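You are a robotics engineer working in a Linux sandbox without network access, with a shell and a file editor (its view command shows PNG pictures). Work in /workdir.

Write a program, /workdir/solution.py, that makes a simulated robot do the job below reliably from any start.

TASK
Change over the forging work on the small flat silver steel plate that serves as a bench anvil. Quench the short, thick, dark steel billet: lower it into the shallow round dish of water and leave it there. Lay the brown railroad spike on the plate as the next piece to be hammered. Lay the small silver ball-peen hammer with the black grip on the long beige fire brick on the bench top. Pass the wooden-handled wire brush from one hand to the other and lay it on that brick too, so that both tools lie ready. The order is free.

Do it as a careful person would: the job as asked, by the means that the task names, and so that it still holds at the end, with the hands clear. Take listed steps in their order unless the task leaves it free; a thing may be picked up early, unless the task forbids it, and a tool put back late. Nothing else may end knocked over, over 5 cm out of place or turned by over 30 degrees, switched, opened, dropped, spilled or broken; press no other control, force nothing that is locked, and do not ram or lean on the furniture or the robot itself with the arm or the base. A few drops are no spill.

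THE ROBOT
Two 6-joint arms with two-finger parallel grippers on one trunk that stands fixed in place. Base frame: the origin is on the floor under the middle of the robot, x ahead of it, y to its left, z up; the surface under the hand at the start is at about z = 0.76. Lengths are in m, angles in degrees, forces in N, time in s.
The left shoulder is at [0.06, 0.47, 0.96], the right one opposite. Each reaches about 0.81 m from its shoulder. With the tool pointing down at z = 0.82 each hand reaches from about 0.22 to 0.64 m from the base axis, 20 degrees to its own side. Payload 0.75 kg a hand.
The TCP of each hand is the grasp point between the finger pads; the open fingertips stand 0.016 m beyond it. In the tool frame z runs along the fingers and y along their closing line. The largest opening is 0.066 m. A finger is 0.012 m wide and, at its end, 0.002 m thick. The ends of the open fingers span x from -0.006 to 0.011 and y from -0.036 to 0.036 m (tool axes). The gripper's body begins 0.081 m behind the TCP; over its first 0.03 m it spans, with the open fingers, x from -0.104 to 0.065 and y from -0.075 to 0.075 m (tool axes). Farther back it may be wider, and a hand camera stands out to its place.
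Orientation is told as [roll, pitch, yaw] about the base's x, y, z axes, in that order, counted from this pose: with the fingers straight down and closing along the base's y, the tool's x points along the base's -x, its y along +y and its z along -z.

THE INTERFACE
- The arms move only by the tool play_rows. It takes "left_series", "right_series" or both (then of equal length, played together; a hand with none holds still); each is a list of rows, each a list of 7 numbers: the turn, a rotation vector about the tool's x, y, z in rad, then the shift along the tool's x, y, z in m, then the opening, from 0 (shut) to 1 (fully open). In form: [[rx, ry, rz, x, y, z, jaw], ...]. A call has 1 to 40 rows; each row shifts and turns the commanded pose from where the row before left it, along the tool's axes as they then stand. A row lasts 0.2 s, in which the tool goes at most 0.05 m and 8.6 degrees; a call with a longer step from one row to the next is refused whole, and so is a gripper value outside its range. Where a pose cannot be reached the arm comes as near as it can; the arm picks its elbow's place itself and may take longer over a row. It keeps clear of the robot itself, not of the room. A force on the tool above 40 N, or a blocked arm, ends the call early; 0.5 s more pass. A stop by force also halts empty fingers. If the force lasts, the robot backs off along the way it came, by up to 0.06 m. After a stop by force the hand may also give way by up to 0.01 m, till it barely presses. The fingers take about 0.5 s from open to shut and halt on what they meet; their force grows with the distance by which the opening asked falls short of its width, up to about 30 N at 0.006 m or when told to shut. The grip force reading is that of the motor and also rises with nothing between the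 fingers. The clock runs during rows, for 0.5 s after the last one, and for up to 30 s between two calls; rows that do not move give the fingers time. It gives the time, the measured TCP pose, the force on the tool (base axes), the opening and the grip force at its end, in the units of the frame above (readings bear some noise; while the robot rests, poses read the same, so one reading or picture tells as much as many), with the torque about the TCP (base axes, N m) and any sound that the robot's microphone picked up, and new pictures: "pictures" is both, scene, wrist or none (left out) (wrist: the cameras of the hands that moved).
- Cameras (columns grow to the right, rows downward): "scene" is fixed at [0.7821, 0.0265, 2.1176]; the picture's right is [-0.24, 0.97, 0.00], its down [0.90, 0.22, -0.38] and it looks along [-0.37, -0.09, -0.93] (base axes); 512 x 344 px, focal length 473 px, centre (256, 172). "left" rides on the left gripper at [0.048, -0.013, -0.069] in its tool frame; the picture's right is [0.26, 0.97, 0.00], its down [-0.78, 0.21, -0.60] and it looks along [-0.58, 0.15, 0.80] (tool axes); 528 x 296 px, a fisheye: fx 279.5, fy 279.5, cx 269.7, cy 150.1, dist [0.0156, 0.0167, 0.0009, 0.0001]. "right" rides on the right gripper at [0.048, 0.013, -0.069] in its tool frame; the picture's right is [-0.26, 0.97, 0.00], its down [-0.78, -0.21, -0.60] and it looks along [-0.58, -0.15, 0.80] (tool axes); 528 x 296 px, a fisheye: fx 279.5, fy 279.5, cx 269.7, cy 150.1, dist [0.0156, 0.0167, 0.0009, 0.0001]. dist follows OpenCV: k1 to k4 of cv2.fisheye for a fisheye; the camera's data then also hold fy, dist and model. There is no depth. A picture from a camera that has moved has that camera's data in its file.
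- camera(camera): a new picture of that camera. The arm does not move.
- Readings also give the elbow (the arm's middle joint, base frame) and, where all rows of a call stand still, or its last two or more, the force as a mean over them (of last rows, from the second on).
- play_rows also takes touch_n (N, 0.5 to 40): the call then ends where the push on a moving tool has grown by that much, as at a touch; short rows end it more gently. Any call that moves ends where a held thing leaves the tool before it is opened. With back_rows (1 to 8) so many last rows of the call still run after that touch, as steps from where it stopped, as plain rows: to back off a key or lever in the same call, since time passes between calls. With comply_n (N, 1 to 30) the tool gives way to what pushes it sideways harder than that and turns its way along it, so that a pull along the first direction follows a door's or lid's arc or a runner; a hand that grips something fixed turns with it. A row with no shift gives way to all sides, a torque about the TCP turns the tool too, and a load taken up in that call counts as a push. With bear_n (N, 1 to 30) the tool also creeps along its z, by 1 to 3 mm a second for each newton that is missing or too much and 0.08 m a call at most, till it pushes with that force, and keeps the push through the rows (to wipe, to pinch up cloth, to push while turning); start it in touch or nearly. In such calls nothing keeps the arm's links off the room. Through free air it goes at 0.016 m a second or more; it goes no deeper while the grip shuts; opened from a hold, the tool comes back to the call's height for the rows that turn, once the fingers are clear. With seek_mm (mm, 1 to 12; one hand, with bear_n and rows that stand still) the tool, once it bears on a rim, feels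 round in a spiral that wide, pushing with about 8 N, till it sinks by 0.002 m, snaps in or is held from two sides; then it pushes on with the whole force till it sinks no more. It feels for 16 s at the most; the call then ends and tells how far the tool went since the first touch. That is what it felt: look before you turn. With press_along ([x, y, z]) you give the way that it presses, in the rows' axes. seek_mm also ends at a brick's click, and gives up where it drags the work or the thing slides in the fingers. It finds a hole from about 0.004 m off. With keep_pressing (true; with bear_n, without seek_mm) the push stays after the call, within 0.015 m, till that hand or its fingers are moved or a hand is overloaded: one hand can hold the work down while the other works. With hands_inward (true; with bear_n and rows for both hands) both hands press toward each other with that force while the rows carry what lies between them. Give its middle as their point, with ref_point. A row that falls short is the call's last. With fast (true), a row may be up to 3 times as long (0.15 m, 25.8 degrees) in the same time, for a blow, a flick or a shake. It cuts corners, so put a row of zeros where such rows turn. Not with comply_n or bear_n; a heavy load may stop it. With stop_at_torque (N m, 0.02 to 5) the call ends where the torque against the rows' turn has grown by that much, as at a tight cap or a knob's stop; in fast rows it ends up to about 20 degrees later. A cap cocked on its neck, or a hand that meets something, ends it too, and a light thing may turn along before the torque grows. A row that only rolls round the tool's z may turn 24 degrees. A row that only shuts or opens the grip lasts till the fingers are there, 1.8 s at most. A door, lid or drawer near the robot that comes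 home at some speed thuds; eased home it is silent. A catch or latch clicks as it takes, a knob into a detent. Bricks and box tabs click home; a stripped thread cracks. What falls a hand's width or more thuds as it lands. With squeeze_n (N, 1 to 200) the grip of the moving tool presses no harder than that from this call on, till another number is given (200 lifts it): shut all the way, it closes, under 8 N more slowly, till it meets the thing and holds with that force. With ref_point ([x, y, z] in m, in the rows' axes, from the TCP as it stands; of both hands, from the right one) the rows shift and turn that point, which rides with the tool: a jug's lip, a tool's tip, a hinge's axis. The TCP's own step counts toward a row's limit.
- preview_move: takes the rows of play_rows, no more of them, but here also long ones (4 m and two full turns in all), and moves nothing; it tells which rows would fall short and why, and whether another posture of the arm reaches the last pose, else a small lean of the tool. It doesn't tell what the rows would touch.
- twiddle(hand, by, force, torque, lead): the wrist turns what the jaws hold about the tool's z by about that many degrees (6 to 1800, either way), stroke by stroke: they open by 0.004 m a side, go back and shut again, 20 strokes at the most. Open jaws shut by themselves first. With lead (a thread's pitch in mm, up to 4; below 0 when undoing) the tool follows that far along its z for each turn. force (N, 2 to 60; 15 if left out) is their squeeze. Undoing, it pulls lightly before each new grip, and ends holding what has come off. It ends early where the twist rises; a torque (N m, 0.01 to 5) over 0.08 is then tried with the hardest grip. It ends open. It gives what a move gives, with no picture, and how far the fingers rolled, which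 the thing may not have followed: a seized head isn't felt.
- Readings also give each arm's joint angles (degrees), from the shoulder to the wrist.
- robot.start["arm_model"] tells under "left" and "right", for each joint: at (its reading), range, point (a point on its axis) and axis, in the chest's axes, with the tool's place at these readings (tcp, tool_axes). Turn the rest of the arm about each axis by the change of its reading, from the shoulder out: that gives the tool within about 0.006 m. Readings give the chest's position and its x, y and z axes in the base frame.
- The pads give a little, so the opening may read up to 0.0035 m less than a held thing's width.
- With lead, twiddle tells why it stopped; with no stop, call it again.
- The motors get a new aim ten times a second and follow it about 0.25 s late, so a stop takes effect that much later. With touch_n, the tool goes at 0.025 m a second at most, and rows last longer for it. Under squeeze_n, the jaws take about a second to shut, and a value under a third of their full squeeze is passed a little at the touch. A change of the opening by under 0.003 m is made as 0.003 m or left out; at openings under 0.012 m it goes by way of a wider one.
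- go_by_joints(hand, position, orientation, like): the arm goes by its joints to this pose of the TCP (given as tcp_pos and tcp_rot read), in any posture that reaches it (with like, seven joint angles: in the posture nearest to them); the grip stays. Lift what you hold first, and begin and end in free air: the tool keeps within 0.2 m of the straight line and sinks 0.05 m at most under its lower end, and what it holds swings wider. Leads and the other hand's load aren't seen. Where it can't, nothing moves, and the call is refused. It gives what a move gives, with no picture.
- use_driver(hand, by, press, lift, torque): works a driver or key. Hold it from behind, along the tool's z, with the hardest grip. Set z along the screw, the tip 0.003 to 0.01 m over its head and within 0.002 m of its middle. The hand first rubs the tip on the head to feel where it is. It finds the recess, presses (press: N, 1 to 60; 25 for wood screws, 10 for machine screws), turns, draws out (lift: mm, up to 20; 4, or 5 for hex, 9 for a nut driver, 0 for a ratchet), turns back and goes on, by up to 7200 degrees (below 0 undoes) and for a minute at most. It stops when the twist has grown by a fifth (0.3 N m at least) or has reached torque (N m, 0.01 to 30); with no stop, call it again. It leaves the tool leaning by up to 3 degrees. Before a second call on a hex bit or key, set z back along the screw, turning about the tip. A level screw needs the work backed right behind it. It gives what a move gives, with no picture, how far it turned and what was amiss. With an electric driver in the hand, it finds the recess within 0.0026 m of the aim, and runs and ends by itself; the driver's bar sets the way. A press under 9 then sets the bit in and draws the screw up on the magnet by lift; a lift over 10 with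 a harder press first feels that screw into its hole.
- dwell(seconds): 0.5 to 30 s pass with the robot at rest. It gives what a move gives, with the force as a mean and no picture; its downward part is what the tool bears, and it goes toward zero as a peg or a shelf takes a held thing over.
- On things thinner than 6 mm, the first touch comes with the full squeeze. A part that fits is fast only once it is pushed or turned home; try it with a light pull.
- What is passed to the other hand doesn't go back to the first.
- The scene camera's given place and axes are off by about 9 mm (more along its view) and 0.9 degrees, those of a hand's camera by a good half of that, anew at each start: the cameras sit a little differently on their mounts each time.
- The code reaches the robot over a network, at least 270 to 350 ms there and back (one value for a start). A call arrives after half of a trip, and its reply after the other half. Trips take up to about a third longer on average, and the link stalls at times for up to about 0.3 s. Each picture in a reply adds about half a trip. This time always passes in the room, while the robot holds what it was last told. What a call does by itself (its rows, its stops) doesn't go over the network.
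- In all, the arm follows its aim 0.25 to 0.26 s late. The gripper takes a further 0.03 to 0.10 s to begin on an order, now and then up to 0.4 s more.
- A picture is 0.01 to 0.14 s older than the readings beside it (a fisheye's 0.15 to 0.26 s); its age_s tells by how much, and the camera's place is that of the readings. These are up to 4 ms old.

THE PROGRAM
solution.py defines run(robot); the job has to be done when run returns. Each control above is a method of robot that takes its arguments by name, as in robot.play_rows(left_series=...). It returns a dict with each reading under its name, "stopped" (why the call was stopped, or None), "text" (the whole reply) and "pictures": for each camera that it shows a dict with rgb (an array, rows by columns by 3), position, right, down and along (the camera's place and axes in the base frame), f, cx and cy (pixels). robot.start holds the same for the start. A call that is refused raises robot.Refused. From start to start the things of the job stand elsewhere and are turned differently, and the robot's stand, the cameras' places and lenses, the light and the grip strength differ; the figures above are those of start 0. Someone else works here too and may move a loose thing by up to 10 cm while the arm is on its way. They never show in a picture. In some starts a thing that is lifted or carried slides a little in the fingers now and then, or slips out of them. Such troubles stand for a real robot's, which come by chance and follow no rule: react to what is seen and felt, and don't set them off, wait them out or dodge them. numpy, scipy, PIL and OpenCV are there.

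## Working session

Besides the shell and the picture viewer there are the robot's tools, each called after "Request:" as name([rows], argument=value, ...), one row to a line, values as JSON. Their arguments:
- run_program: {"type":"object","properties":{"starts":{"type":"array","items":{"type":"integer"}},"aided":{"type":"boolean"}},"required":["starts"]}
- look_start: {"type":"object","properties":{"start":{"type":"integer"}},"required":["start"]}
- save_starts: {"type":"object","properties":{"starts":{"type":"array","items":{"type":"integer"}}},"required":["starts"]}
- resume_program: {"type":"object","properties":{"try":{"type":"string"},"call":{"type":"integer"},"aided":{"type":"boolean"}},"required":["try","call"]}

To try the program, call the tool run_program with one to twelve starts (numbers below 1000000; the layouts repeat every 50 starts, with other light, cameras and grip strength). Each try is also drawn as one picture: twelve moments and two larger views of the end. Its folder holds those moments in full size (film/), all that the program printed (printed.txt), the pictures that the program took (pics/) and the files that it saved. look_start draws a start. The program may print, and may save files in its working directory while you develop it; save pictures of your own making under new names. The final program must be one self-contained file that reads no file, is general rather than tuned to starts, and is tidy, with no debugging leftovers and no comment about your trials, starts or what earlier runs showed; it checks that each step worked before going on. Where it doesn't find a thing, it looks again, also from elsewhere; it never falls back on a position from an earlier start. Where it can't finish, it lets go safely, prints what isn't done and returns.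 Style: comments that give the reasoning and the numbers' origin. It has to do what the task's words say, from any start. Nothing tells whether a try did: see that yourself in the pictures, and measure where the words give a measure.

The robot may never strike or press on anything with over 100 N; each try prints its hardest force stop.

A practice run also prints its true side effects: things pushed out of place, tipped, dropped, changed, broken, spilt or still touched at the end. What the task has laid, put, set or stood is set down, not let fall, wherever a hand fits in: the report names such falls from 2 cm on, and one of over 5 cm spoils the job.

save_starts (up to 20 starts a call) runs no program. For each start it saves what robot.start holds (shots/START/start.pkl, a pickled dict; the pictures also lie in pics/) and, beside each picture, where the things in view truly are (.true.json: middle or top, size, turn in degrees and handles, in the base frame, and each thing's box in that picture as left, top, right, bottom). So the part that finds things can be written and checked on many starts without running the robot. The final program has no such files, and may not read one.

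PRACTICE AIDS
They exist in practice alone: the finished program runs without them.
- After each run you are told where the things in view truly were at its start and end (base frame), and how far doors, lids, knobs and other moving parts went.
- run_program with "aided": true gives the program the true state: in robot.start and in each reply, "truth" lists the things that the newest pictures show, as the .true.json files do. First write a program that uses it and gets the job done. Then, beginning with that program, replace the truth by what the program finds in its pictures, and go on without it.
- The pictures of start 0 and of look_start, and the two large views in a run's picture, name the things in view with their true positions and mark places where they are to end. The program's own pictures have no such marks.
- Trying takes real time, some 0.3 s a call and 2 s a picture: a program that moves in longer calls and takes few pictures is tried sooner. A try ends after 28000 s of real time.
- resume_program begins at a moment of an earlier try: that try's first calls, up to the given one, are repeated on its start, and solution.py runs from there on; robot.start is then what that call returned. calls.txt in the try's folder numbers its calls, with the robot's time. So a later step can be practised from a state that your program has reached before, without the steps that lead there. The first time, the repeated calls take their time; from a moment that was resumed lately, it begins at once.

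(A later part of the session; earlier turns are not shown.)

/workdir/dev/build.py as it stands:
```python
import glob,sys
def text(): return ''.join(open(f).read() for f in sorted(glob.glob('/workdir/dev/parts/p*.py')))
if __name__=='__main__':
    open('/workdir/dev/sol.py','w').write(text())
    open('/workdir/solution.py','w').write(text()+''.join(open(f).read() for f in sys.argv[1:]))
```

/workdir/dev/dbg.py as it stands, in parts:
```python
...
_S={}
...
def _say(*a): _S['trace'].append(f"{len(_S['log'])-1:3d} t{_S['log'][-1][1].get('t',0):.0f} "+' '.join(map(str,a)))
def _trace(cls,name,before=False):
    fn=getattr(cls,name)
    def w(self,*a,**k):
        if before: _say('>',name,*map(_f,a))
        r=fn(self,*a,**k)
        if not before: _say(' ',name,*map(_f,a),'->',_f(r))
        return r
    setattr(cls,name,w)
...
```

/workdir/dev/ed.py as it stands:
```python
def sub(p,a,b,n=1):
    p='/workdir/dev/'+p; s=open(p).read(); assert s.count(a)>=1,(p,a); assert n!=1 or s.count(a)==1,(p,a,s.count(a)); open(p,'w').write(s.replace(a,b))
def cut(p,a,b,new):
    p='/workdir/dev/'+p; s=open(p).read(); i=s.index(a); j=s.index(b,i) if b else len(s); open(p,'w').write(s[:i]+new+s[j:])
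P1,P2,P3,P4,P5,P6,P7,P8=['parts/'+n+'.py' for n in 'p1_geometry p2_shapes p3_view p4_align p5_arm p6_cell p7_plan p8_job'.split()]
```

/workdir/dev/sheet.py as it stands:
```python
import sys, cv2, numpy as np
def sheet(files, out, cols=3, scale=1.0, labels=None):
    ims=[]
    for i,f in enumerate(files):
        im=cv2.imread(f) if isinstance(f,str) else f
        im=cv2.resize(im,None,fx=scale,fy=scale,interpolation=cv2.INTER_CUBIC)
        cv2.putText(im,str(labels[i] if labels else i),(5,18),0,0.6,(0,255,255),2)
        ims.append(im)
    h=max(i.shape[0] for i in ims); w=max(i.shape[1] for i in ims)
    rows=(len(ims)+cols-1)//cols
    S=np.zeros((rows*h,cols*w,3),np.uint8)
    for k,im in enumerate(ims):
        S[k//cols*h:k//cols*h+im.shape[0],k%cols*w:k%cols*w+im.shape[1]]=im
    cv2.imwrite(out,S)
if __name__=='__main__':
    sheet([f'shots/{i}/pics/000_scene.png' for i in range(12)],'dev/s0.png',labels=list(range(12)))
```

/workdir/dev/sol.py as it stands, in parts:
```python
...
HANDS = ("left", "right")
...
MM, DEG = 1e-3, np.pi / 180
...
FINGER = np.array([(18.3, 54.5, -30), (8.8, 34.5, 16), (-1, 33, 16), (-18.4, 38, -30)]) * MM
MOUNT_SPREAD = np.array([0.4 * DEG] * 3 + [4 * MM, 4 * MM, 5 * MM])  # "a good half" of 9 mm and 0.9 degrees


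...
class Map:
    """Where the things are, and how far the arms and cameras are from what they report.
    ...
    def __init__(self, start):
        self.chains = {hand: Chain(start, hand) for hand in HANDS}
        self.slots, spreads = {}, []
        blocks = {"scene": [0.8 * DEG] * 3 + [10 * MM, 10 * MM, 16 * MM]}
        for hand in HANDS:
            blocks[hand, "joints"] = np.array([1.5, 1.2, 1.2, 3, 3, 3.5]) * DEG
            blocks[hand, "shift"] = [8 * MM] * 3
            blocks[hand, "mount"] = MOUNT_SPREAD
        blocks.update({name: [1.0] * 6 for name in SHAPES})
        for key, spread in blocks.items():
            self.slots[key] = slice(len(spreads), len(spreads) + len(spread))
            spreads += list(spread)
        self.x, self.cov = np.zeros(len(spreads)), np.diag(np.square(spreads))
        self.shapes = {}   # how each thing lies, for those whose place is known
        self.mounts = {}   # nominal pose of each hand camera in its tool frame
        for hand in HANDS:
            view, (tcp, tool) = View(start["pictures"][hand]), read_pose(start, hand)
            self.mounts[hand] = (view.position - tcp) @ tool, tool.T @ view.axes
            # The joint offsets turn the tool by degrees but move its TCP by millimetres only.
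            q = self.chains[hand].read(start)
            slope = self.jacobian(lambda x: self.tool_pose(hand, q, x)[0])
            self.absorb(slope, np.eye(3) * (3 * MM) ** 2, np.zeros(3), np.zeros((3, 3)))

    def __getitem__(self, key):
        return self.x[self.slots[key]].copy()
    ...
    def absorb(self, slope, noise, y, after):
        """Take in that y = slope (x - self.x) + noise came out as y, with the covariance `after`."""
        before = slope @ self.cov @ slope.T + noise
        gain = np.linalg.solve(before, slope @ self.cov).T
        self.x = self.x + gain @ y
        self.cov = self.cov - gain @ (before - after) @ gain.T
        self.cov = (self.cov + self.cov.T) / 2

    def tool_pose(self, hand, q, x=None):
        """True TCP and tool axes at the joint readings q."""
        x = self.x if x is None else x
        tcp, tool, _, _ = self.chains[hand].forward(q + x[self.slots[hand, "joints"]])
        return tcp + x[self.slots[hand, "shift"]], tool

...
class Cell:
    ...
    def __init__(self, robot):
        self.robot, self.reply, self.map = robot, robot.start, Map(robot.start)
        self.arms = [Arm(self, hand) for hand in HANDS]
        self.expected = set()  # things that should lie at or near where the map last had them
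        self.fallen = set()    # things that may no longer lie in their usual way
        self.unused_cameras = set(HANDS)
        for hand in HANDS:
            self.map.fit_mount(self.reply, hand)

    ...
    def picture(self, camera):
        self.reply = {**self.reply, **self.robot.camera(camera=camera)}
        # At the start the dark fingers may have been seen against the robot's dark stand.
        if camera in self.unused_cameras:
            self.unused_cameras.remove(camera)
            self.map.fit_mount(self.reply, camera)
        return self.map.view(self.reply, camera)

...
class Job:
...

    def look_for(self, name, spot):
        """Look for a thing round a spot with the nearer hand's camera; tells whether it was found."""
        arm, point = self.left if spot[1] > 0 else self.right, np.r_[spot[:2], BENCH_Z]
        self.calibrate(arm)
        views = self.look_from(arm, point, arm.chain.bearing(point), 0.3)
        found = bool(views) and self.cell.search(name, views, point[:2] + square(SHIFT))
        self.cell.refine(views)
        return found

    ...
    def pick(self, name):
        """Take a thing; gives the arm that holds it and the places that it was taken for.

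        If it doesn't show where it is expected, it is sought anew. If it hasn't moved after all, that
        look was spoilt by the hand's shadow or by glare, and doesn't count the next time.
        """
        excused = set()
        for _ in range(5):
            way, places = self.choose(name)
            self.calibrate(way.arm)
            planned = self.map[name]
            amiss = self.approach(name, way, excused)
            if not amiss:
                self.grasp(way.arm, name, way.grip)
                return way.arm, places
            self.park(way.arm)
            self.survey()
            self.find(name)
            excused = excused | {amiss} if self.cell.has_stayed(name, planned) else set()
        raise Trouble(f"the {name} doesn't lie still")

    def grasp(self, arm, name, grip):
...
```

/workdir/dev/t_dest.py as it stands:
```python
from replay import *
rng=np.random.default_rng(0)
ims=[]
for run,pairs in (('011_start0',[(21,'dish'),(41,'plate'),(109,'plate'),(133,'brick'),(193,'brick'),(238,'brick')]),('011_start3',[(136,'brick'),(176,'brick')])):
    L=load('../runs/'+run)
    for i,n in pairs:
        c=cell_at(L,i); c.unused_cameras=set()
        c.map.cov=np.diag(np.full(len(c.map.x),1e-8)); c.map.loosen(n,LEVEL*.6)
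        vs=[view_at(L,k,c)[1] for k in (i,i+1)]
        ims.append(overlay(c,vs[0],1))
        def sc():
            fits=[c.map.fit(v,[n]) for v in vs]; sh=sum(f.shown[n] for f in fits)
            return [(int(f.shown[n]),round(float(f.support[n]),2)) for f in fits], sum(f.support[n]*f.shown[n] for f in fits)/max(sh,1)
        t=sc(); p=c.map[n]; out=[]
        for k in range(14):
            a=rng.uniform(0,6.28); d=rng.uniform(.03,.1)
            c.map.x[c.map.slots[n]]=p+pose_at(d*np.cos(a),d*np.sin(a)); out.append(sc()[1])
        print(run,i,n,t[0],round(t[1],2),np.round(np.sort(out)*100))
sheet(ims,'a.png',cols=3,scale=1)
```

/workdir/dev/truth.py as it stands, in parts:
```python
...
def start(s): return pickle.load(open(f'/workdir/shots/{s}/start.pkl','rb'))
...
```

```bash
cd /workdir/dev && cat > edit23.py <<'E'
from ed import *
sub(P4,'''MOUNT_SPREAD = np.array([0.4 * DEG] * 3 + [4 * MM, 4 * MM, 5 * MM])  # "a good half" of 9 mm and 0.9 degrees
''','''# A hand camera is off by "a good half" of 9 mm and 0.9 degrees; twice that shift lets the search reach 30 mm.
MOUNT_SPREAD = np.array([0.4 * DEG] * 3 + [8 * MM, 8 * MM, 10 * MM])
''')
sub(P4,'''            self.absorb(slope, np.eye(3) * (3 * MM) ** 2, np.zeros(3), np.zeros((3, 3)))
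''','''            self.absorb(slope, np.eye(3) * (3 * MM) ** 2, np.zeros(3), np.zeros((3, 3)))
        self.first_cov = self.cov.copy()
''')
sub(P4,'''    def tool_pose(self, hand, q, x=None):''','''    def doubt(self, hand):
        """Be as unsure of an arm and its camera as at the start."""
        own = slice(self.slots[hand, "joints"].start, self.slots[hand, "mount"].stop)
        self.cov[own, own] += self.first_cov[own, own]

    def tool_pose(self, hand, q, x=None):''')
sub(P6,'''        self.unused_cameras = set(HANDS)
''','''        # At the start the dark fingers may be seen against the robot's dark stand, so the next picture counts too.
        self.mounts_to_fit = set(HANDS)
''')
sub(P6,'''        # At the start the dark fingers may have been seen against the robot's dark stand.
        if camera in self.unused_cameras:
            self.unused_cameras.remove(camera)
''','''        if camera in self.mounts_to_fit:
            self.mounts_to_fit.remove(camera)
''')
sub(P8,'''            if not amiss:
                self.grasp(way.arm, name, way.grip)
                return way.arm, places
''','''            if not amiss:
                try:
                    self.grasp(way.arm, name, way.grip)
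                except Trouble:
                    self.distrust(way.arm)
                    raise
                return way.arm, places
''')
sub(P8,'''    def look_for(self, name, spot):''','''    def distrust(self, arm):
        """A hand that has missed may not be where it seems to be: it is calibrated anew before its next use."""
        self.map.doubt(arm.hand)
        self.cell.mounts_to_fit.add(arm.hand)
        self.calibrated.discard(arm)

    def look_for(self, name, spot):''')
E
python3 edit23.py && python3 build.py && python3 lint.py | head -4; grep -n "unused_cameras" *.py parts/*.py | grep -v "^edit\|^sol"; cat > bad.py <<'E'

_fm=Map.fit_mount
def _fit_mount(self,reply,hand):
    _fm(self,reply,hand); n=_S.setdefault('fits',{}); n[hand]=n.get(hand,0)+1
    odd=int(reply['pictures'][hand]['position'][0]*1e4+_S['log'][0][1]['left_tcp_pos'][0]*1e4)
    if n[hand]==2 and _S['log'][0][1]['left_tcp_pos'][0]!=0.3448:
        e=[(-4,1,12),(0,13,0),(4,0,-13),(-8,-8,10)][odd%4]; self.x[self.slots[hand,'mount']][3:]+=np.array(e)*MM; _say('CORRUPT',hand,e)
    _say('mount',hand,self[hand,'mount'][3:]*1000)
Map.fit_mount=_fit_mount
_trace(Job,'distrust',True)
E
python3 build.py dbg.py bad.py
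```

```text
unused layer 464
unused layer 467
local unused sweep layer
1646 lines
replay.py:5:    c=Cell(R); c.unused_cameras=set(); c.expected=set(SHAPES)
t_dest.py:7:        c=cell_at(L,i); c.unused_cameras=set()
```

Request:
run_program(starts=[45,540,541,542,543,544], aided=true)

```text
start 45: the program ran to its end; ended at 317 s after 150 calls; force stops 0; side effects: none; picture: runs/037_start45/film.png
truly, at the start (base frame, m): steel billet middle [0.42, -0.03, 0.779], turned -90.0 degrees; flux dish middle [0.396, 0.16, 0.781], turned 167.0 degrees; railroad spike middle [0.332, -0.023, 0.768], turned 94.0 degrees; steel plate middle [0.42, -0.03, 0.764], turned -90.0 degrees; ball-peen hammer middle [0.31, -0.344, 0.77], turned -90.0 degrees; large fire brick middle [0.52, -0.278, 0.792], turned 149.0 degrees; wire brush middle [0.251, 0.045, 0.78], turned 90.0 degrees; right bench drawer middle [0.378, -0.37, 0.644], slid to 0.0 (shut 0.0, open 0.33); hand file middle [0.715, -0.378, 0.769], turned -91.0 degrees; wrench jaw middle [0.738, -0.068, 0.777], slid to -0.0 (shut -0.012, open 0.03)
truly, at the end (base frame, m): steel billet middle [0.397, 0.158, 0.775], turned -104.0 degrees; flux dish middle [0.397, 0.159, 0.781], turned 167.0 degrees; railroad spike middle [0.416, -0.032, 0.776], turned 89.0 degrees; steel plate middle [0.42, -0.03, 0.764], turned -90.0 degrees; ball-peen hammer middle [0.53, -0.322, 0.833], turned -32.0 degrees; large fire brick middle [0.52, -0.278, 0.792], turned 149.0 degrees; wire brush middle [0.522, -0.235, 0.844], turned -37.0 degrees
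truly, parts that move: right bench drawer slides from 0 (shut) to 330 (open) mm: 0 at the start, 0 to 0 on the way, 0 at the end; wrench jaw slides from -12 (shut) to 30 (open) mm: -0 at the start, -0 to -0 on the way, -0 at the end; wrench nut turns from -1080 (shut) to 2700 (open) degrees: -0 at the start, -0 to -0 on the way, -0 at the end; box jaw tongs rein turns from -7 (shut) to 28 (open) degrees: -0.1 at the start, -0.1 to -0.1 on the way, -0.1 at the end; left bench drawer slides from 0 (shut) to 330 (open) mm: 0 at the start, 0 to 0 on the way, 0 at the end

start 540: the program ran to its end; ended at 463 s after 207 calls; force stops 1, the hardest at 40 N; side effects: ball peen was dropped, not set down; ball-peen hammer was let fall 11 cm into its place; picture: runs/037_start540/film.png
truly, at the start (base frame, m): steel billet middle [0.42, -0.08, 0.779], turned -90.0 degrees; flux dish middle [0.403, 0.1, 0.781], turned -171.0 degrees; railroad spike middle [0.341, -0.086, 0.768], turned 94.0 degrees; steel plate middle [0.42, -0.08, 0.764], turned -90.0 degrees; ball-peen hammer middle [0.31, -0.394, 0.77], turned -90.0 degrees; large fire brick middle [0.479, -0.374, 0.792], turned -60.0 degrees; wire brush middle [0.27, 0.05, 0.78], turned -90.0 degrees; pipe wrench middle [0.728, 0.065, 0.773], turned -90.0 degrees
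truly, at the end (base frame, m): steel billet middle [0.406, 0.095, 0.775], turned -74.0 degrees; flux dish middle [0.406, 0.096, 0.781], turned -171.0 degrees; railroad spike middle [0.417, -0.081, 0.776], turned 90.0 degrees; steel plate middle [0.42, -0.08, 0.764], turned -90.0 degrees; ball-peen hammer middle [0.395, -0.397, 0.77], turned -61.0 degrees; large fire brick middle [0.479, -0.374, 0.792], turned -60.0 degrees; wire brush middle [0.487, -0.35, 0.844], turned -60.0 degrees; steel lid middle [0.305, 0.575, 1.113], turned -90.0 degrees; oil quench can middle [0.305, 0.575, 0.93], turned -80.0 degrees
truly, parts that move: right bench drawer slides from 0 (shut) to 330 (open) mm: 0 at the start, 0 to 0 on the way, 0 at the end; wrench jaw slides from -12 (shut) to 30 (open) mm: -0 at the start, -0 to -0 on the way, -0 at the end; wrench nut turns from -1080 (shut) to 2700 (open) degrees: -0 at the start, -0 to -0 on the way, -0 at the end; left bench drawer slides from 0 (shut) to 330 (open) mm: 0 at the start, 0 to 0 on the way, 0 at the end; grinder switch turns from -22 (shut) to 22 (open) degrees: -22 at the start, -22 to -22 on the way, -22 at the end; grinding wheel turns from 0 (shut) to 360 (open) degrees: 0 at the start, 0 to 0 on the way, 0 at the end; box jaw tongs rein turns from -7 (shut) to 28 (open) degrees: -0.1 at the start, -0.1 to -0.1 on the way, -0.1 at the end
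Trouble: the hammer has slipped out of the right hand.
Trouble: no way was found to take the hammer to the brick.
Trouble: the left hand is held up.
Trouble: no way was found to take the hammer to the brick.
Trouble: no way was found to take the hammer to the brick.
Trouble: no way was found to take the hammer to the brick.
Trouble: no way was found to take the hammer to the brick.
Trouble: no way was found to take the hammer to the brick.
Not done: the hammer isn't seen to lie on the brick.

start 541: the program ran to its end; ended at 381 s after 184 calls; force stops 1, the hardest at 40 N; side effects: none; picture: runs/037_start541/film.png
truly, at the start (base frame, m): steel billet middle [0.42, -0.03, 0.779], turned -90.0 degrees; flux dish middle [0.398, 0.159, 0.781], turned 132.0 degrees; railroad spike middle [0.334, -0.034, 0.768], turned 85.0 degrees; steel plate middle [0.42, -0.03, 0.764], turned -90.0 degrees; ball-peen hammer middle [0.31, -0.344, 0.77], turned -90.0 degrees; large fire brick middle [0.509, -0.25, 0.792], turned 38.0 degrees; wire brush middle [0.27, 0.1, 0.78], turned -90.0 degrees
truly, at the end (base frame, m): steel billet middle [0.392, 0.159, 0.776], turned -75.0 degrees; flux dish middle [0.397, 0.161, 0.781], turned 131.0 degrees; railroad spike middle [0.42, -0.031, 0.776], turned 89.0 degrees; steel plate middle [0.417, -0.031, 0.764], turned -90.0 degrees; ball-peen hammer middle [0.484, -0.222, 0.833], turned -143.0 degrees; large fire brick middle [0.509, -0.25, 0.792], turned 38.0 degrees; wire brush middle [0.56, -0.252, 0.844], turned -142.0 degrees
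truly, parts that move: right bench drawer slides from 0 (shut) to 330 (open) mm: 0 at the start, 0 to 0 on the way, 0 at the end; wrench jaw slides from -12 (shut) to 30 (open) mm: -0 at the start, -0 to -0 on the way, -0 at the end; wrench nut turns from -1080 (shut) to 2700 (open) degrees: -0 at the start, -0 to -0 on the way, -0 at the end; box jaw tongs rein turns from -7 (shut) to 28 (open) degrees: -0.1 at the start, -0.1 to -0.1 on the way, -0.1 at the end; left bench drawer slides from 0 (shut) to 330 (open) mm: 0 at the start, 0 to 0 on the way, 0 at the end

start 542: the program ran to its end; ended at 914 s after 409 calls; force stops 0; side effects: none; picture: runs/037_start542/film.png
truly, at the start (base frame, m): steel billet middle [0.42, -0.08, 0.779], turned -90.0 degrees; flux dish middle [0.401, 0.124, 0.781], turned 127.0 degrees; railroad spike middle [0.333, -0.167, 0.768], turned 95.0 degrees; steel plate middle [0.42, -0.08, 0.764], turned -90.0 degrees; ball-peen hammer middle [0.31, -0.394, 0.77], turned -90.0 degrees; large fire brick middle [0.513, -0.455, 0.792], turned -27.0 degrees; wire brush middle [0.26, 0.053, 0.78], turned 91.0 degrees; right bench drawer middle [0.378, -0.42, 0.644], slid to 0.0 (shut 0.0, open 0.33); pipe wrench middle [0.728, 0.065, 0.773], turned -90.0 degrees; hand file middle [0.715, -0.428, 0.769], turned -91.0 degrees
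truly, at the end (base frame, m): steel billet middle [0.405, 0.12, 0.778], turned -75.0 degrees; flux dish middle [0.403, 0.121, 0.781], turned 127.0 degrees; railroad spike middle [0.412, -0.086, 0.776], turned 90.0 degrees; steel plate middle [0.415, -0.084, 0.764], turned -90.0 degrees; ball-peen hammer middle [0.521, -0.379, 0.785], turned 153.0 degrees; large fire brick middle [0.513, -0.455, 0.792], turned -27.0 degrees; wire brush middle [0.491, -0.467, 0.844], turned -28.0 degrees; steel lid middle [0.305, 0.575, 1.113], turned -90.0 degrees; oil quench can middle [0.305, 0.575, 0.93], turned -80.0 degrees
truly, parts that move: right bench drawer slides from 0 (shut) to 330 (open) mm: 0 at the start, 0 to 0 on the way, 0 at the end; wrench jaw slides from -12 (shut) to 30 (open) mm: -0 at the start, -0 to -0 on the way, -0 at the end; wrench nut turns from -1080 (shut) to 2700 (open) degrees: -0 at the start, -0 to -0 on the way, -0 at the end; box jaw tongs rein turns from -7 (shut) to 28 (open) degrees: -0.1 at the start, -0.1 to -0.1 on the way, -0.1 at the end; left bench drawer slides from 0 (shut) to 330 (open) mm: 0 at the start, 0 to 0 on the way, 0 at the end; forge door turns from 0 (shut) to 100 (open) degrees: 0 at the start, 0 to 0 on the way, 0 at the end; igniter button slides from 0 (shut) to 8 (open) mm: -0 at the start, -0 to -0 on the way, -0 at the end; gas regulator knob turns from 0 (shut) to 180 (open) degrees: 90 at the start, 90 to 90 on the way, 90 at the end
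Trouble: the hammer isn't to be seen.
Trouble: the second hand hasn't closed on the brush.
Trouble: the fingers don't get round the billet.
Trouble: no way was found to take the hammer to the brick.
Trouble: no way was found to take the hammer to the brick.
Trouble: the fingers don't get round the billet.
Trouble: the fingers haven't closed on the hammer.
Trouble: the fingers haven't closed on the hammer.
Trouble: the fingers haven't closed on the hammer.
Not done: the hammer isn't seen to lie on the brick.

start 543: the program ran to its end; ended at 463 s after 226 calls; force stops 0; side effects: none; picture: runs/037_start543/film.png
truly, at the start (base frame, m): steel billet middle [0.42, 0.02, 0.779], turned -90.0 degrees; flux dish middle [0.482, 0.19, 0.781], turned -45.0 degrees; railroad spike middle [0.337, -0.001, 0.768], turned -90.0 degrees; steel plate middle [0.42, 0.02, 0.764], turned -90.0 degrees; ball-peen hammer middle [0.31, -0.294, 0.77], turned -90.0 degrees; large fire brick middle [0.563, -0.278, 0.792], turned -99.0 degrees; wire brush middle [0.288, 0.231, 0.78], turned -106.0 degrees; right bench drawer middle [0.378, -0.32, 0.644], slid to 0.0 (shut 0.0, open 0.33); hand file middle [0.715, -0.328, 0.769], turned -91.0 degrees; pipe wrench middle [0.728, 0.165, 0.773], turned -90.0 degrees
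truly, at the end (base frame, m): flux dish middle [0.484, 0.188, 0.781], turned -45.0 degrees; railroad spike middle [0.422, 0.024, 0.776], turned -90.0 degrees; steel plate middle [0.413, 0.022, 0.764], turned -91.0 degrees; ball-peen hammer middle [0.516, -0.313, 0.833], turned -100.0 degrees; large fire brick middle [0.563, -0.278, 0.792], turned -99.0 degrees; wire brush middle [0.59, -0.264, 0.844], turned -100.0 degrees
truly, parts that move: right bench drawer slides from 0 (shut) to 330 (open) mm: 0 at the start, 0 to 0 on the way, 0 at the end; wrench jaw slides from -12 (shut) to 30 (open) mm: -0 at the start, -0 to -0 on the way, -0 at the end; wrench nut turns from -1080 (shut) to 2700 (open) degrees: -0 at the start, -0 to -0 on the way, -0 at the end; left bench drawer slides from 0 (shut) to 330 (open) mm: 0 at the start, 0 to 0 on the way, 0 at the end; box jaw tongs rein turns from -7 (shut) to 28 (open) degrees: -0.1 at the start, -0.1 to -0.1 on the way, -0.1 at the end
Trouble: the second hand hasn't closed on the brush.
Trouble: the fingers don't get round the billet.

start 544: the program ran to its end; ended at 487 s after 208 calls; force stops 1, the hardest at 40 N; side effects: none; picture: runs/037_start544/film.png
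truly, at the start (base frame, m): steel billet middle [0.42, -0.03, 0.779], turned -90.0 degrees; flux dish middle [0.448, 0.258, 0.781], turned 5.0 degrees; railroad spike middle [0.337, -0.051, 0.768], turned -90.0 degrees; steel plate middle [0.42, -0.03, 0.764], turned -90.0 degrees; ball-peen hammer middle [0.31, -0.344, 0.77], turned -90.0 degrees; large fire brick middle [0.54, -0.233, 0.792], turned 157.0 degrees; wire brush middle [0.249, 0.198, 0.78], turned 87.0 degrees
truly, at the end (base frame, m): steel billet middle [0.458, 0.256, 0.775], turned -60.0 degrees; flux dish middle [0.455, 0.255, 0.781], turned 5.0 degrees; railroad spike middle [0.425, -0.023, 0.776], turned -91.0 degrees; steel plate middle [0.42, -0.03, 0.764], turned -90.0 degrees; ball-peen hammer middle [0.541, -0.286, 0.833], turned -26.0 degrees; large fire brick middle [0.54, -0.233, 0.792], turned 157.0 degrees; wire brush middle [0.519, -0.209, 0.844], turned -26.0 degrees
truly, parts that move: right bench drawer slides from 0 (shut) to 330 (open) mm: 0 at the start, 0 to 0 on the way, 0 at the end; wrench jaw slides from -12 (shut) to 30 (open) mm: -0 at the start, -0 to -0 on the way, -0 at the end; wrench nut turns from -1080 (shut) to 2700 (open) degrees: -0 at the start, -0 to -0 on the way, -0 at the end; box jaw tongs rein turns from -7 (shut) to 28 (open) degrees: -0.1 at the start, -0.1 to -0.1 on the way, -0.1 at the end; left bench drawer slides from 0 (shut) to 330 (open) mm: 0 at the start, 0 to 0 on the way, 0 at the end; igniter button slides from 0 (shut) to 8 (open) mm: -0 at the start, -0 to -0 on the way, -0 at the end; forge door turns from 0 (shut) to 100 (open) degrees: 0 at the start, 0 to 0 on the way, 0 at the end
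Trouble: the left hand is held up.
```

```bash
cd /workdir/dev && sed -i 's/unused_cameras/mounts_to_fit/' replay.py t_dest.py; for r in 540 542 541 543 544; do echo "=== $r"; grep "CORRUPT\|mount\|distrust\|PRINT" ../runs/037_start$r/trace.txt | cut -c1-90 | sed -n '3,16p'; done; echo; grep -v "best_pick\|best_pass\|> survey" ../runs/037_start540/trace.txt | grep -A22 "> transfer hammer" | head -34 | cut -c1-170
```

```text
=== 540
  5 t0 CORRUPT right (4, 0, -13)
  5 t0 mount right [  2.1  -1.5 -16. ]
 20 t50 PRINT Trouble: the hammer has slipped out of the right hand.
 26 t0 PRINT Trouble: no way was found to take the hammer to the brick.
 30 t0 CORRUPT left (-4, 1, 12)
 30 t0 mount left [-1.5  2.1 19.4]
123 t279 > distrust left
123 t279 PRINT Trouble: the left hand is held up.
157 t0 PRINT Trouble: no way was found to take the hammer to the brick.
161 t0 PRINT Trouble: no way was found to take the hammer to the brick.
165 t0 mount left [3.9 1.2 4.5]
197 t0 PRINT Trouble: no way was found to take the hammer to the brick.
201 t0 PRINT Trouble: no way was found to take the hammer to the brick.
205 t0 PRINT Trouble: no way was found to take the hammer to the brick.
=== 542
  5 t0 CORRUPT right (-8, -8, 10)
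  5 t0 mount right [-11.2 -10.6   7.7]
 51 t0 CORRUPT left (0, 13, 0)
 51 t0 mount left [-2.8 16.  -0.9]
 63 t0 PRINT Trouble: the hammer isn't to be seen.
102 t241 PRINT Trouble: the second hand hasn't closed on the brush.
187 t456 > distrust right
187 t456 PRINT Trouble: the fingers don't get round the billet.
195 t0 mount right [-1.7 -2.6 -6. ]
250 t0 PRINT Trouble: no way was found to take the hammer to the brick.
252 t0 PRINT Trouble: no way was found to take the hammer to the brick.
287 t655 > distrust left
287 t655 PRINT Trouble: the fingers don't get round the billet.
295 t0 mount left [-1.1  3.2 -4.8]
=== 541
  5 t0 CORRUPT right (-8, -8, 10)
  5 t0 mount right [-9.7 -3.1 12.2]
 33 t0 CORRUPT left (-8, -8, 10)
 33 t0 mount left [-8.4 -5.7 13.5]
=== 543
  5 t0 CORRUPT right (0, 13, 0)
  5 t0 mount right [ 1.5 11.2 -6.2]
 35 t0 CORRUPT left (-4, 1, 12)
 35 t0 mount left [-0.9  0.8  6.8]
 69 t150 PRINT Trouble: the second hand hasn't closed on the brush.
161 t341 > distrust left
161 t341 PRINT Trouble: the fingers don't get round the billet.
169 t0 mount left [ 4.8 -0.3 -9.5]
=== 544
  5 t0 CORRUPT right (0, 13, 0)
  5 t0 mount right [ 5.9 11.6 -7.7]
 47 t0 CORRUPT left (0, 13, 0)
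 47 t0 mount left [ 6.8 12.9 -0.7]
146 t369 > distrust left
146 t369 PRINT Trouble: the left hand is held up.
180 t0 mount left [ 8.4  0.2 -4.2]

  3 t0 > transfer hammer
  3 t0   choose hammer -> (Way(0.2,right,[54 0 21 0 10 0],[458 -405 824 120 -0 0]),None)
  5 t0 CORRUPT right (4, 0, -13)
  5 t0 mount right [  2.1  -1.5 -16. ]
 15 t0 > grasp right hammer [54 0 21 0 10 0]
 17 t42 > deliver right
 18 t45     held right hammer [315 -399 760 90 -0 -0] true [0.302, -0.384, 0.879] -89.0 89 [0.776, 0.981] w 0.0199
 19 t47     held right hammer [304 -402 835 90 -1 2] true [0.313, -0.381, 0.89] -91.0 91 [0.787, 0.992] w 0.0199
 20 t50 STOP stopped in row 7 (right hand): the held thing left the tool; the commanded pose is now the measured one
 20 t50     held right hammer [317 -399 846 90 -0 -0] true [0.395, -0.397, 0.77] -61.0 91 [0.757, 0.782] w 0.0199
 20 t50 PRINT Trouble: the hammer has slipped out of the right hand.
 24 t0   search hammer (scene) True shape0 [391 -397 760 115 0 0] last 0.21
 24 t0 > look_for hammer [398 -396 760 118 -0 0]
 26 t0   search hammer (right) True shape0 [390 -394 760 115 0 0] last 0.24
 26 t0 > transfer hammer
 26 t0 PRINT Trouble: no way was found to take the hammer to the brick.
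 28 t0 > transfer brush
 28 t0   choose brush -> (Way(2.6,left,[15 0 37 0 35 0],[390 7 831 -90 -0 0]),None)
 30 t0 CORRUPT left (-4, 1, 12)
 30 t0 mount left [-1.5  2.1 19.4]
 42 t0   still brush (left) False found 0.24 rival 0.31 share 0.62 [271 46 760 -91 -0 -0] [273 24 760 -91 -0 -0]
 46 t0   choose brush -> (Way(2.6,left,[15 0 37 0 35 0],[390 7 831 -90 -0 0]),None)
 53 t126 > grasp left brush [15 0 37 0 35 0]
 57 t134     held left brush [270 46 760 -91 -0 -0] true [0.297, 0.058, 0.79] -90.0 2 [0.765, 0.815] w 0.0272
 57 t134 > hand_over left
 58 t136     held left brush [296 55 769 -91 -2 -2] true [0.296, 0.058, 0.826] -90.0 2 [0.801, 0.851] w 0.0272
 59 t138     held left brush [295 55 806 -91 -2 -2] true [0.303, 0.051, 0.847] -89.0 0 [0.827, 0.868] w 0.0272
 60 t140     held left brush [303 46 828 -91 -0 -0] true [0.394, 0.007, 0.871] -89.0 3 [0.846, 0.897] w 0.0272
 61 t142     held left brush [394 1 851 -90 2 1] true [0.393, 0.01, 0.856] -89.0 1 [0.835, 0.877] w 0.0272
 62 t144     held left brush [392 5 836 -90 0 0] true [0.391, 0.011, 0.852] -89.0 1 [0.831, 0.873] w 0.0272
 63 t153     held left brush [391 6 831 -90 0 -0] true [0.391, 0.013, 0.849] -89.0 0 [0.829, 0.87] w 0.0272
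 64 t154     held left brush [390 8 829 -90 -0 -0] true [0.391, 0.013, 0.849] -89.0 0 [0.829, 0.869] w 0.0272
 65 t157     held left brush [390 8 829 -90 -0 -0] true [0.391, 0.013, 0.848] -89.0 0 [0.828, 0.868] w 0.0272
 66 t158     held left brush [390 8 828 -90 -0 -0] true [0.391, 0.013, 0.848] -89.0 0 [0.828, 0.868] w 0.0272
```

```bash
cd /workdir/dev && grep -v "best_pick\|best_pass\|> survey" ../runs/037_start542/trace.txt | grep "hammer\|land\|PRINT" | head -64 | cut -c1-170
```

```text
  3 t0   search hammer (scene) True shape0 [304 -373 760 90 0 0] last 0.52
  3 t0 > transfer hammer
  3 t0   choose hammer -> (Way(0.9,right,[54 0 21 0 10 0],[478 -420 824 -27 -0 0]),None)
 15 t0 > grasp right hammer [54 0 21 0 10 0]
 18 t45     held right hammer [337 -393 760 91 0 -0] true [0.309, -0.397, 0.838] -91.0 88 [0.826, 0.85] w 0.0207
 19 t46     held right hammer [325 -398 834 91 -1 3] true [0.317, -0.394, 0.849] -91.0 91 [0.836, 0.861] w 0.0205
 20 t52     held right hammer [335 -395 846 91 -0 0] true [0.518, -0.392, 0.857] 151.0 90 [0.845, 0.869] w 0.0205
 21 t0     held right hammer [513 -411 851 -26 0 1] true [0.518, -0.392, 0.857] 151.0 90 [0.845, 0.869] w 0.0205
 22 t0     held right hammer [513 -411 851 -26 0 1] true [0.518, -0.392, 0.857] 151.0 90 [0.845, 0.869] w 0.0205
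 23 t58     held right hammer [513 -411 851 -26 0 1] true [0.375, -0.157, 0.843] -173.0 93 [0.829, 0.856] w 0.0205
 24 t0     held right hammer [380 -171 836 10 -0 -1] true [0.375, -0.157, 0.843] -173.0 93 [0.829, 0.856] w 0.0205
 25 t60     held right hammer [380 -170 836 10 -0 -1] true [0.375, -0.157, 0.843] -173.0 93 [0.829, 0.856] w 0.0205
 26 t62     held right hammer [380 -171 837 10 -0 -1] true [0.373, -0.155, 0.852] -173.0 92 [0.839, 0.866] w 0.0205
 27 t66     held right hammer [378 -168 846 9 0 -0] true [0.514, -0.391, 0.868] 151.0 89 [0.857, 0.88] w 0.0205
 28 t0     held right hammer [509 -410 862 -26 0 2] true [0.514, -0.391, 0.868] 151.0 89 [0.857, 0.88] w 0.0205
 29 t0     held right hammer [509 -410 862 -26 0 2] true [0.514, -0.391, 0.868] 151.0 89 [0.857, 0.88] w 0.0205
 30 t69     held right hammer [509 -410 862 -26 0 2] true [0.517, -0.386, 0.865] 151.0 89 [0.854, 0.877] w 0.0205
 31 t70     held right hammer [513 -404 859 -27 0 2] true [0.518, -0.39, 0.851] 151.0 91 [0.839, 0.862] w 0.0205
 32 t72     held right hammer [513 -409 845 -26 -0 0] true [0.523, -0.389, 0.834] 151.0 91 [0.822, 0.845] w 0.0205
 33 t74     held right hammer [518 -408 826 -26 1 1] true [0.526, -0.388, 0.834] 151.0 90 [0.822, 0.845] w 0.0205
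 34 t76     held right hammer [522 -408 825 -26 2 1] true [0.525, -0.388, 0.834] 151.0 91 [0.822, 0.845] w 0.0205
 34 t76   land 0.848 -> 0.00338
 38 t0   still hammer (scene) False found 0.03 rival 0.15 share 1.00 [521 -408 824 -27 0 0] [522 -370 824 -29 -0 0]
 38 t0   search hammer (scene) False last 0.13
 38 t0 > look_for hammer [521 -408 824 -27 0 0]
 40 t0   search hammer (right) False last 0.20
 40 t0 > look_for hammer (0.56,-0.36)
 42 t0   search hammer (right) False last 0.22
 42 t0 > look_for hammer (0.33,-0.36)
 44 t0   search hammer (right) False last 0.21
 44 t0 > look_for hammer (0.56,-0.12)
 46 t0   search hammer (right) False last 0.13
 46 t0 > look_for hammer (0.33,-0.12)
 48 t0   search hammer (right) False last 0.20
 48 t0 > look_for hammer (0.56,0.12)
 57 t0   search hammer (left) False last 0.23
 57 t0 > look_for hammer (0.33,0.12)
 59 t0   search hammer (left) False last 0.13
 59 t0 > look_for hammer (0.56,0.36)
 61 t0   search hammer (left) False last 0.08
 61 t0 > look_for hammer (0.33,0.36)
 63 t0   search hammer (left) False last 0.22
 63 t0 PRINT Trouble: the hammer isn't to be seen.
 65 t0   search hammer (scene) False last 0.20
 69 t0   search hammer (scene) False last 0.20
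 80 t0   search hammer (scene) False last 0.20
102 t241 PRINT Trouble: the second hand hasn't closed on the brush.
111 t261   land 0.798 -> 0.00987
116 t0   search hammer (scene) True shape0 [250 0 760 -93 0 0] last 0.21
163 t400   land 0.861 -> -0.00139
187 t456 PRINT Trouble: the fingers don't get round the billet.
218 t519   land 0.781 -> 0.000189
242 t564   land 0.787 -> -0.000948
248 t0 > look_for hammer [247 3 760 -91 0 0]
250 t0   search hammer (left) False last 0.17
250 t0 > transfer hammer
250 t0 PRINT Trouble: no way was found to take the hammer to the brick.
252 t0 > transfer hammer
252 t0 PRINT Trouble: no way was found to take the hammer to the brick.
272 t626   land 0.859 -> 0.00214
287 t655 PRINT Trouble: the fingers don't get round the billet.
317 t715   land 0.785 -> -0.000551
323 t0 > transfer hammer
323 t0   choose hammer -> (Way(15.5,right,[54 0 21 180 -10 0],[505 -422 836 -20 -0 -12]),None)
```

```bash
cd /workdir/dev && python3 build.py dbg.py; python3 - <<'E'
from sheet import sheet
import glob,cv2
ims=[];lab=[]
for s in (40,41,42,43,44,46,47,48,49):
    f=sorted(glob.glob(f'../runs/033_start{s}/film/*.png'))[-1]; im=cv2.imread(f); h,w=im.shape[:2]
    ims.append(im[int(h*.27):int(h*.98),int(w*.2):int(w*.85)]); lab.append(s)
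sheet(ims,'s.png',cols=3,scale=480/ims[0].shape[1],labels=lab)
E
```

```text
(no output)
```

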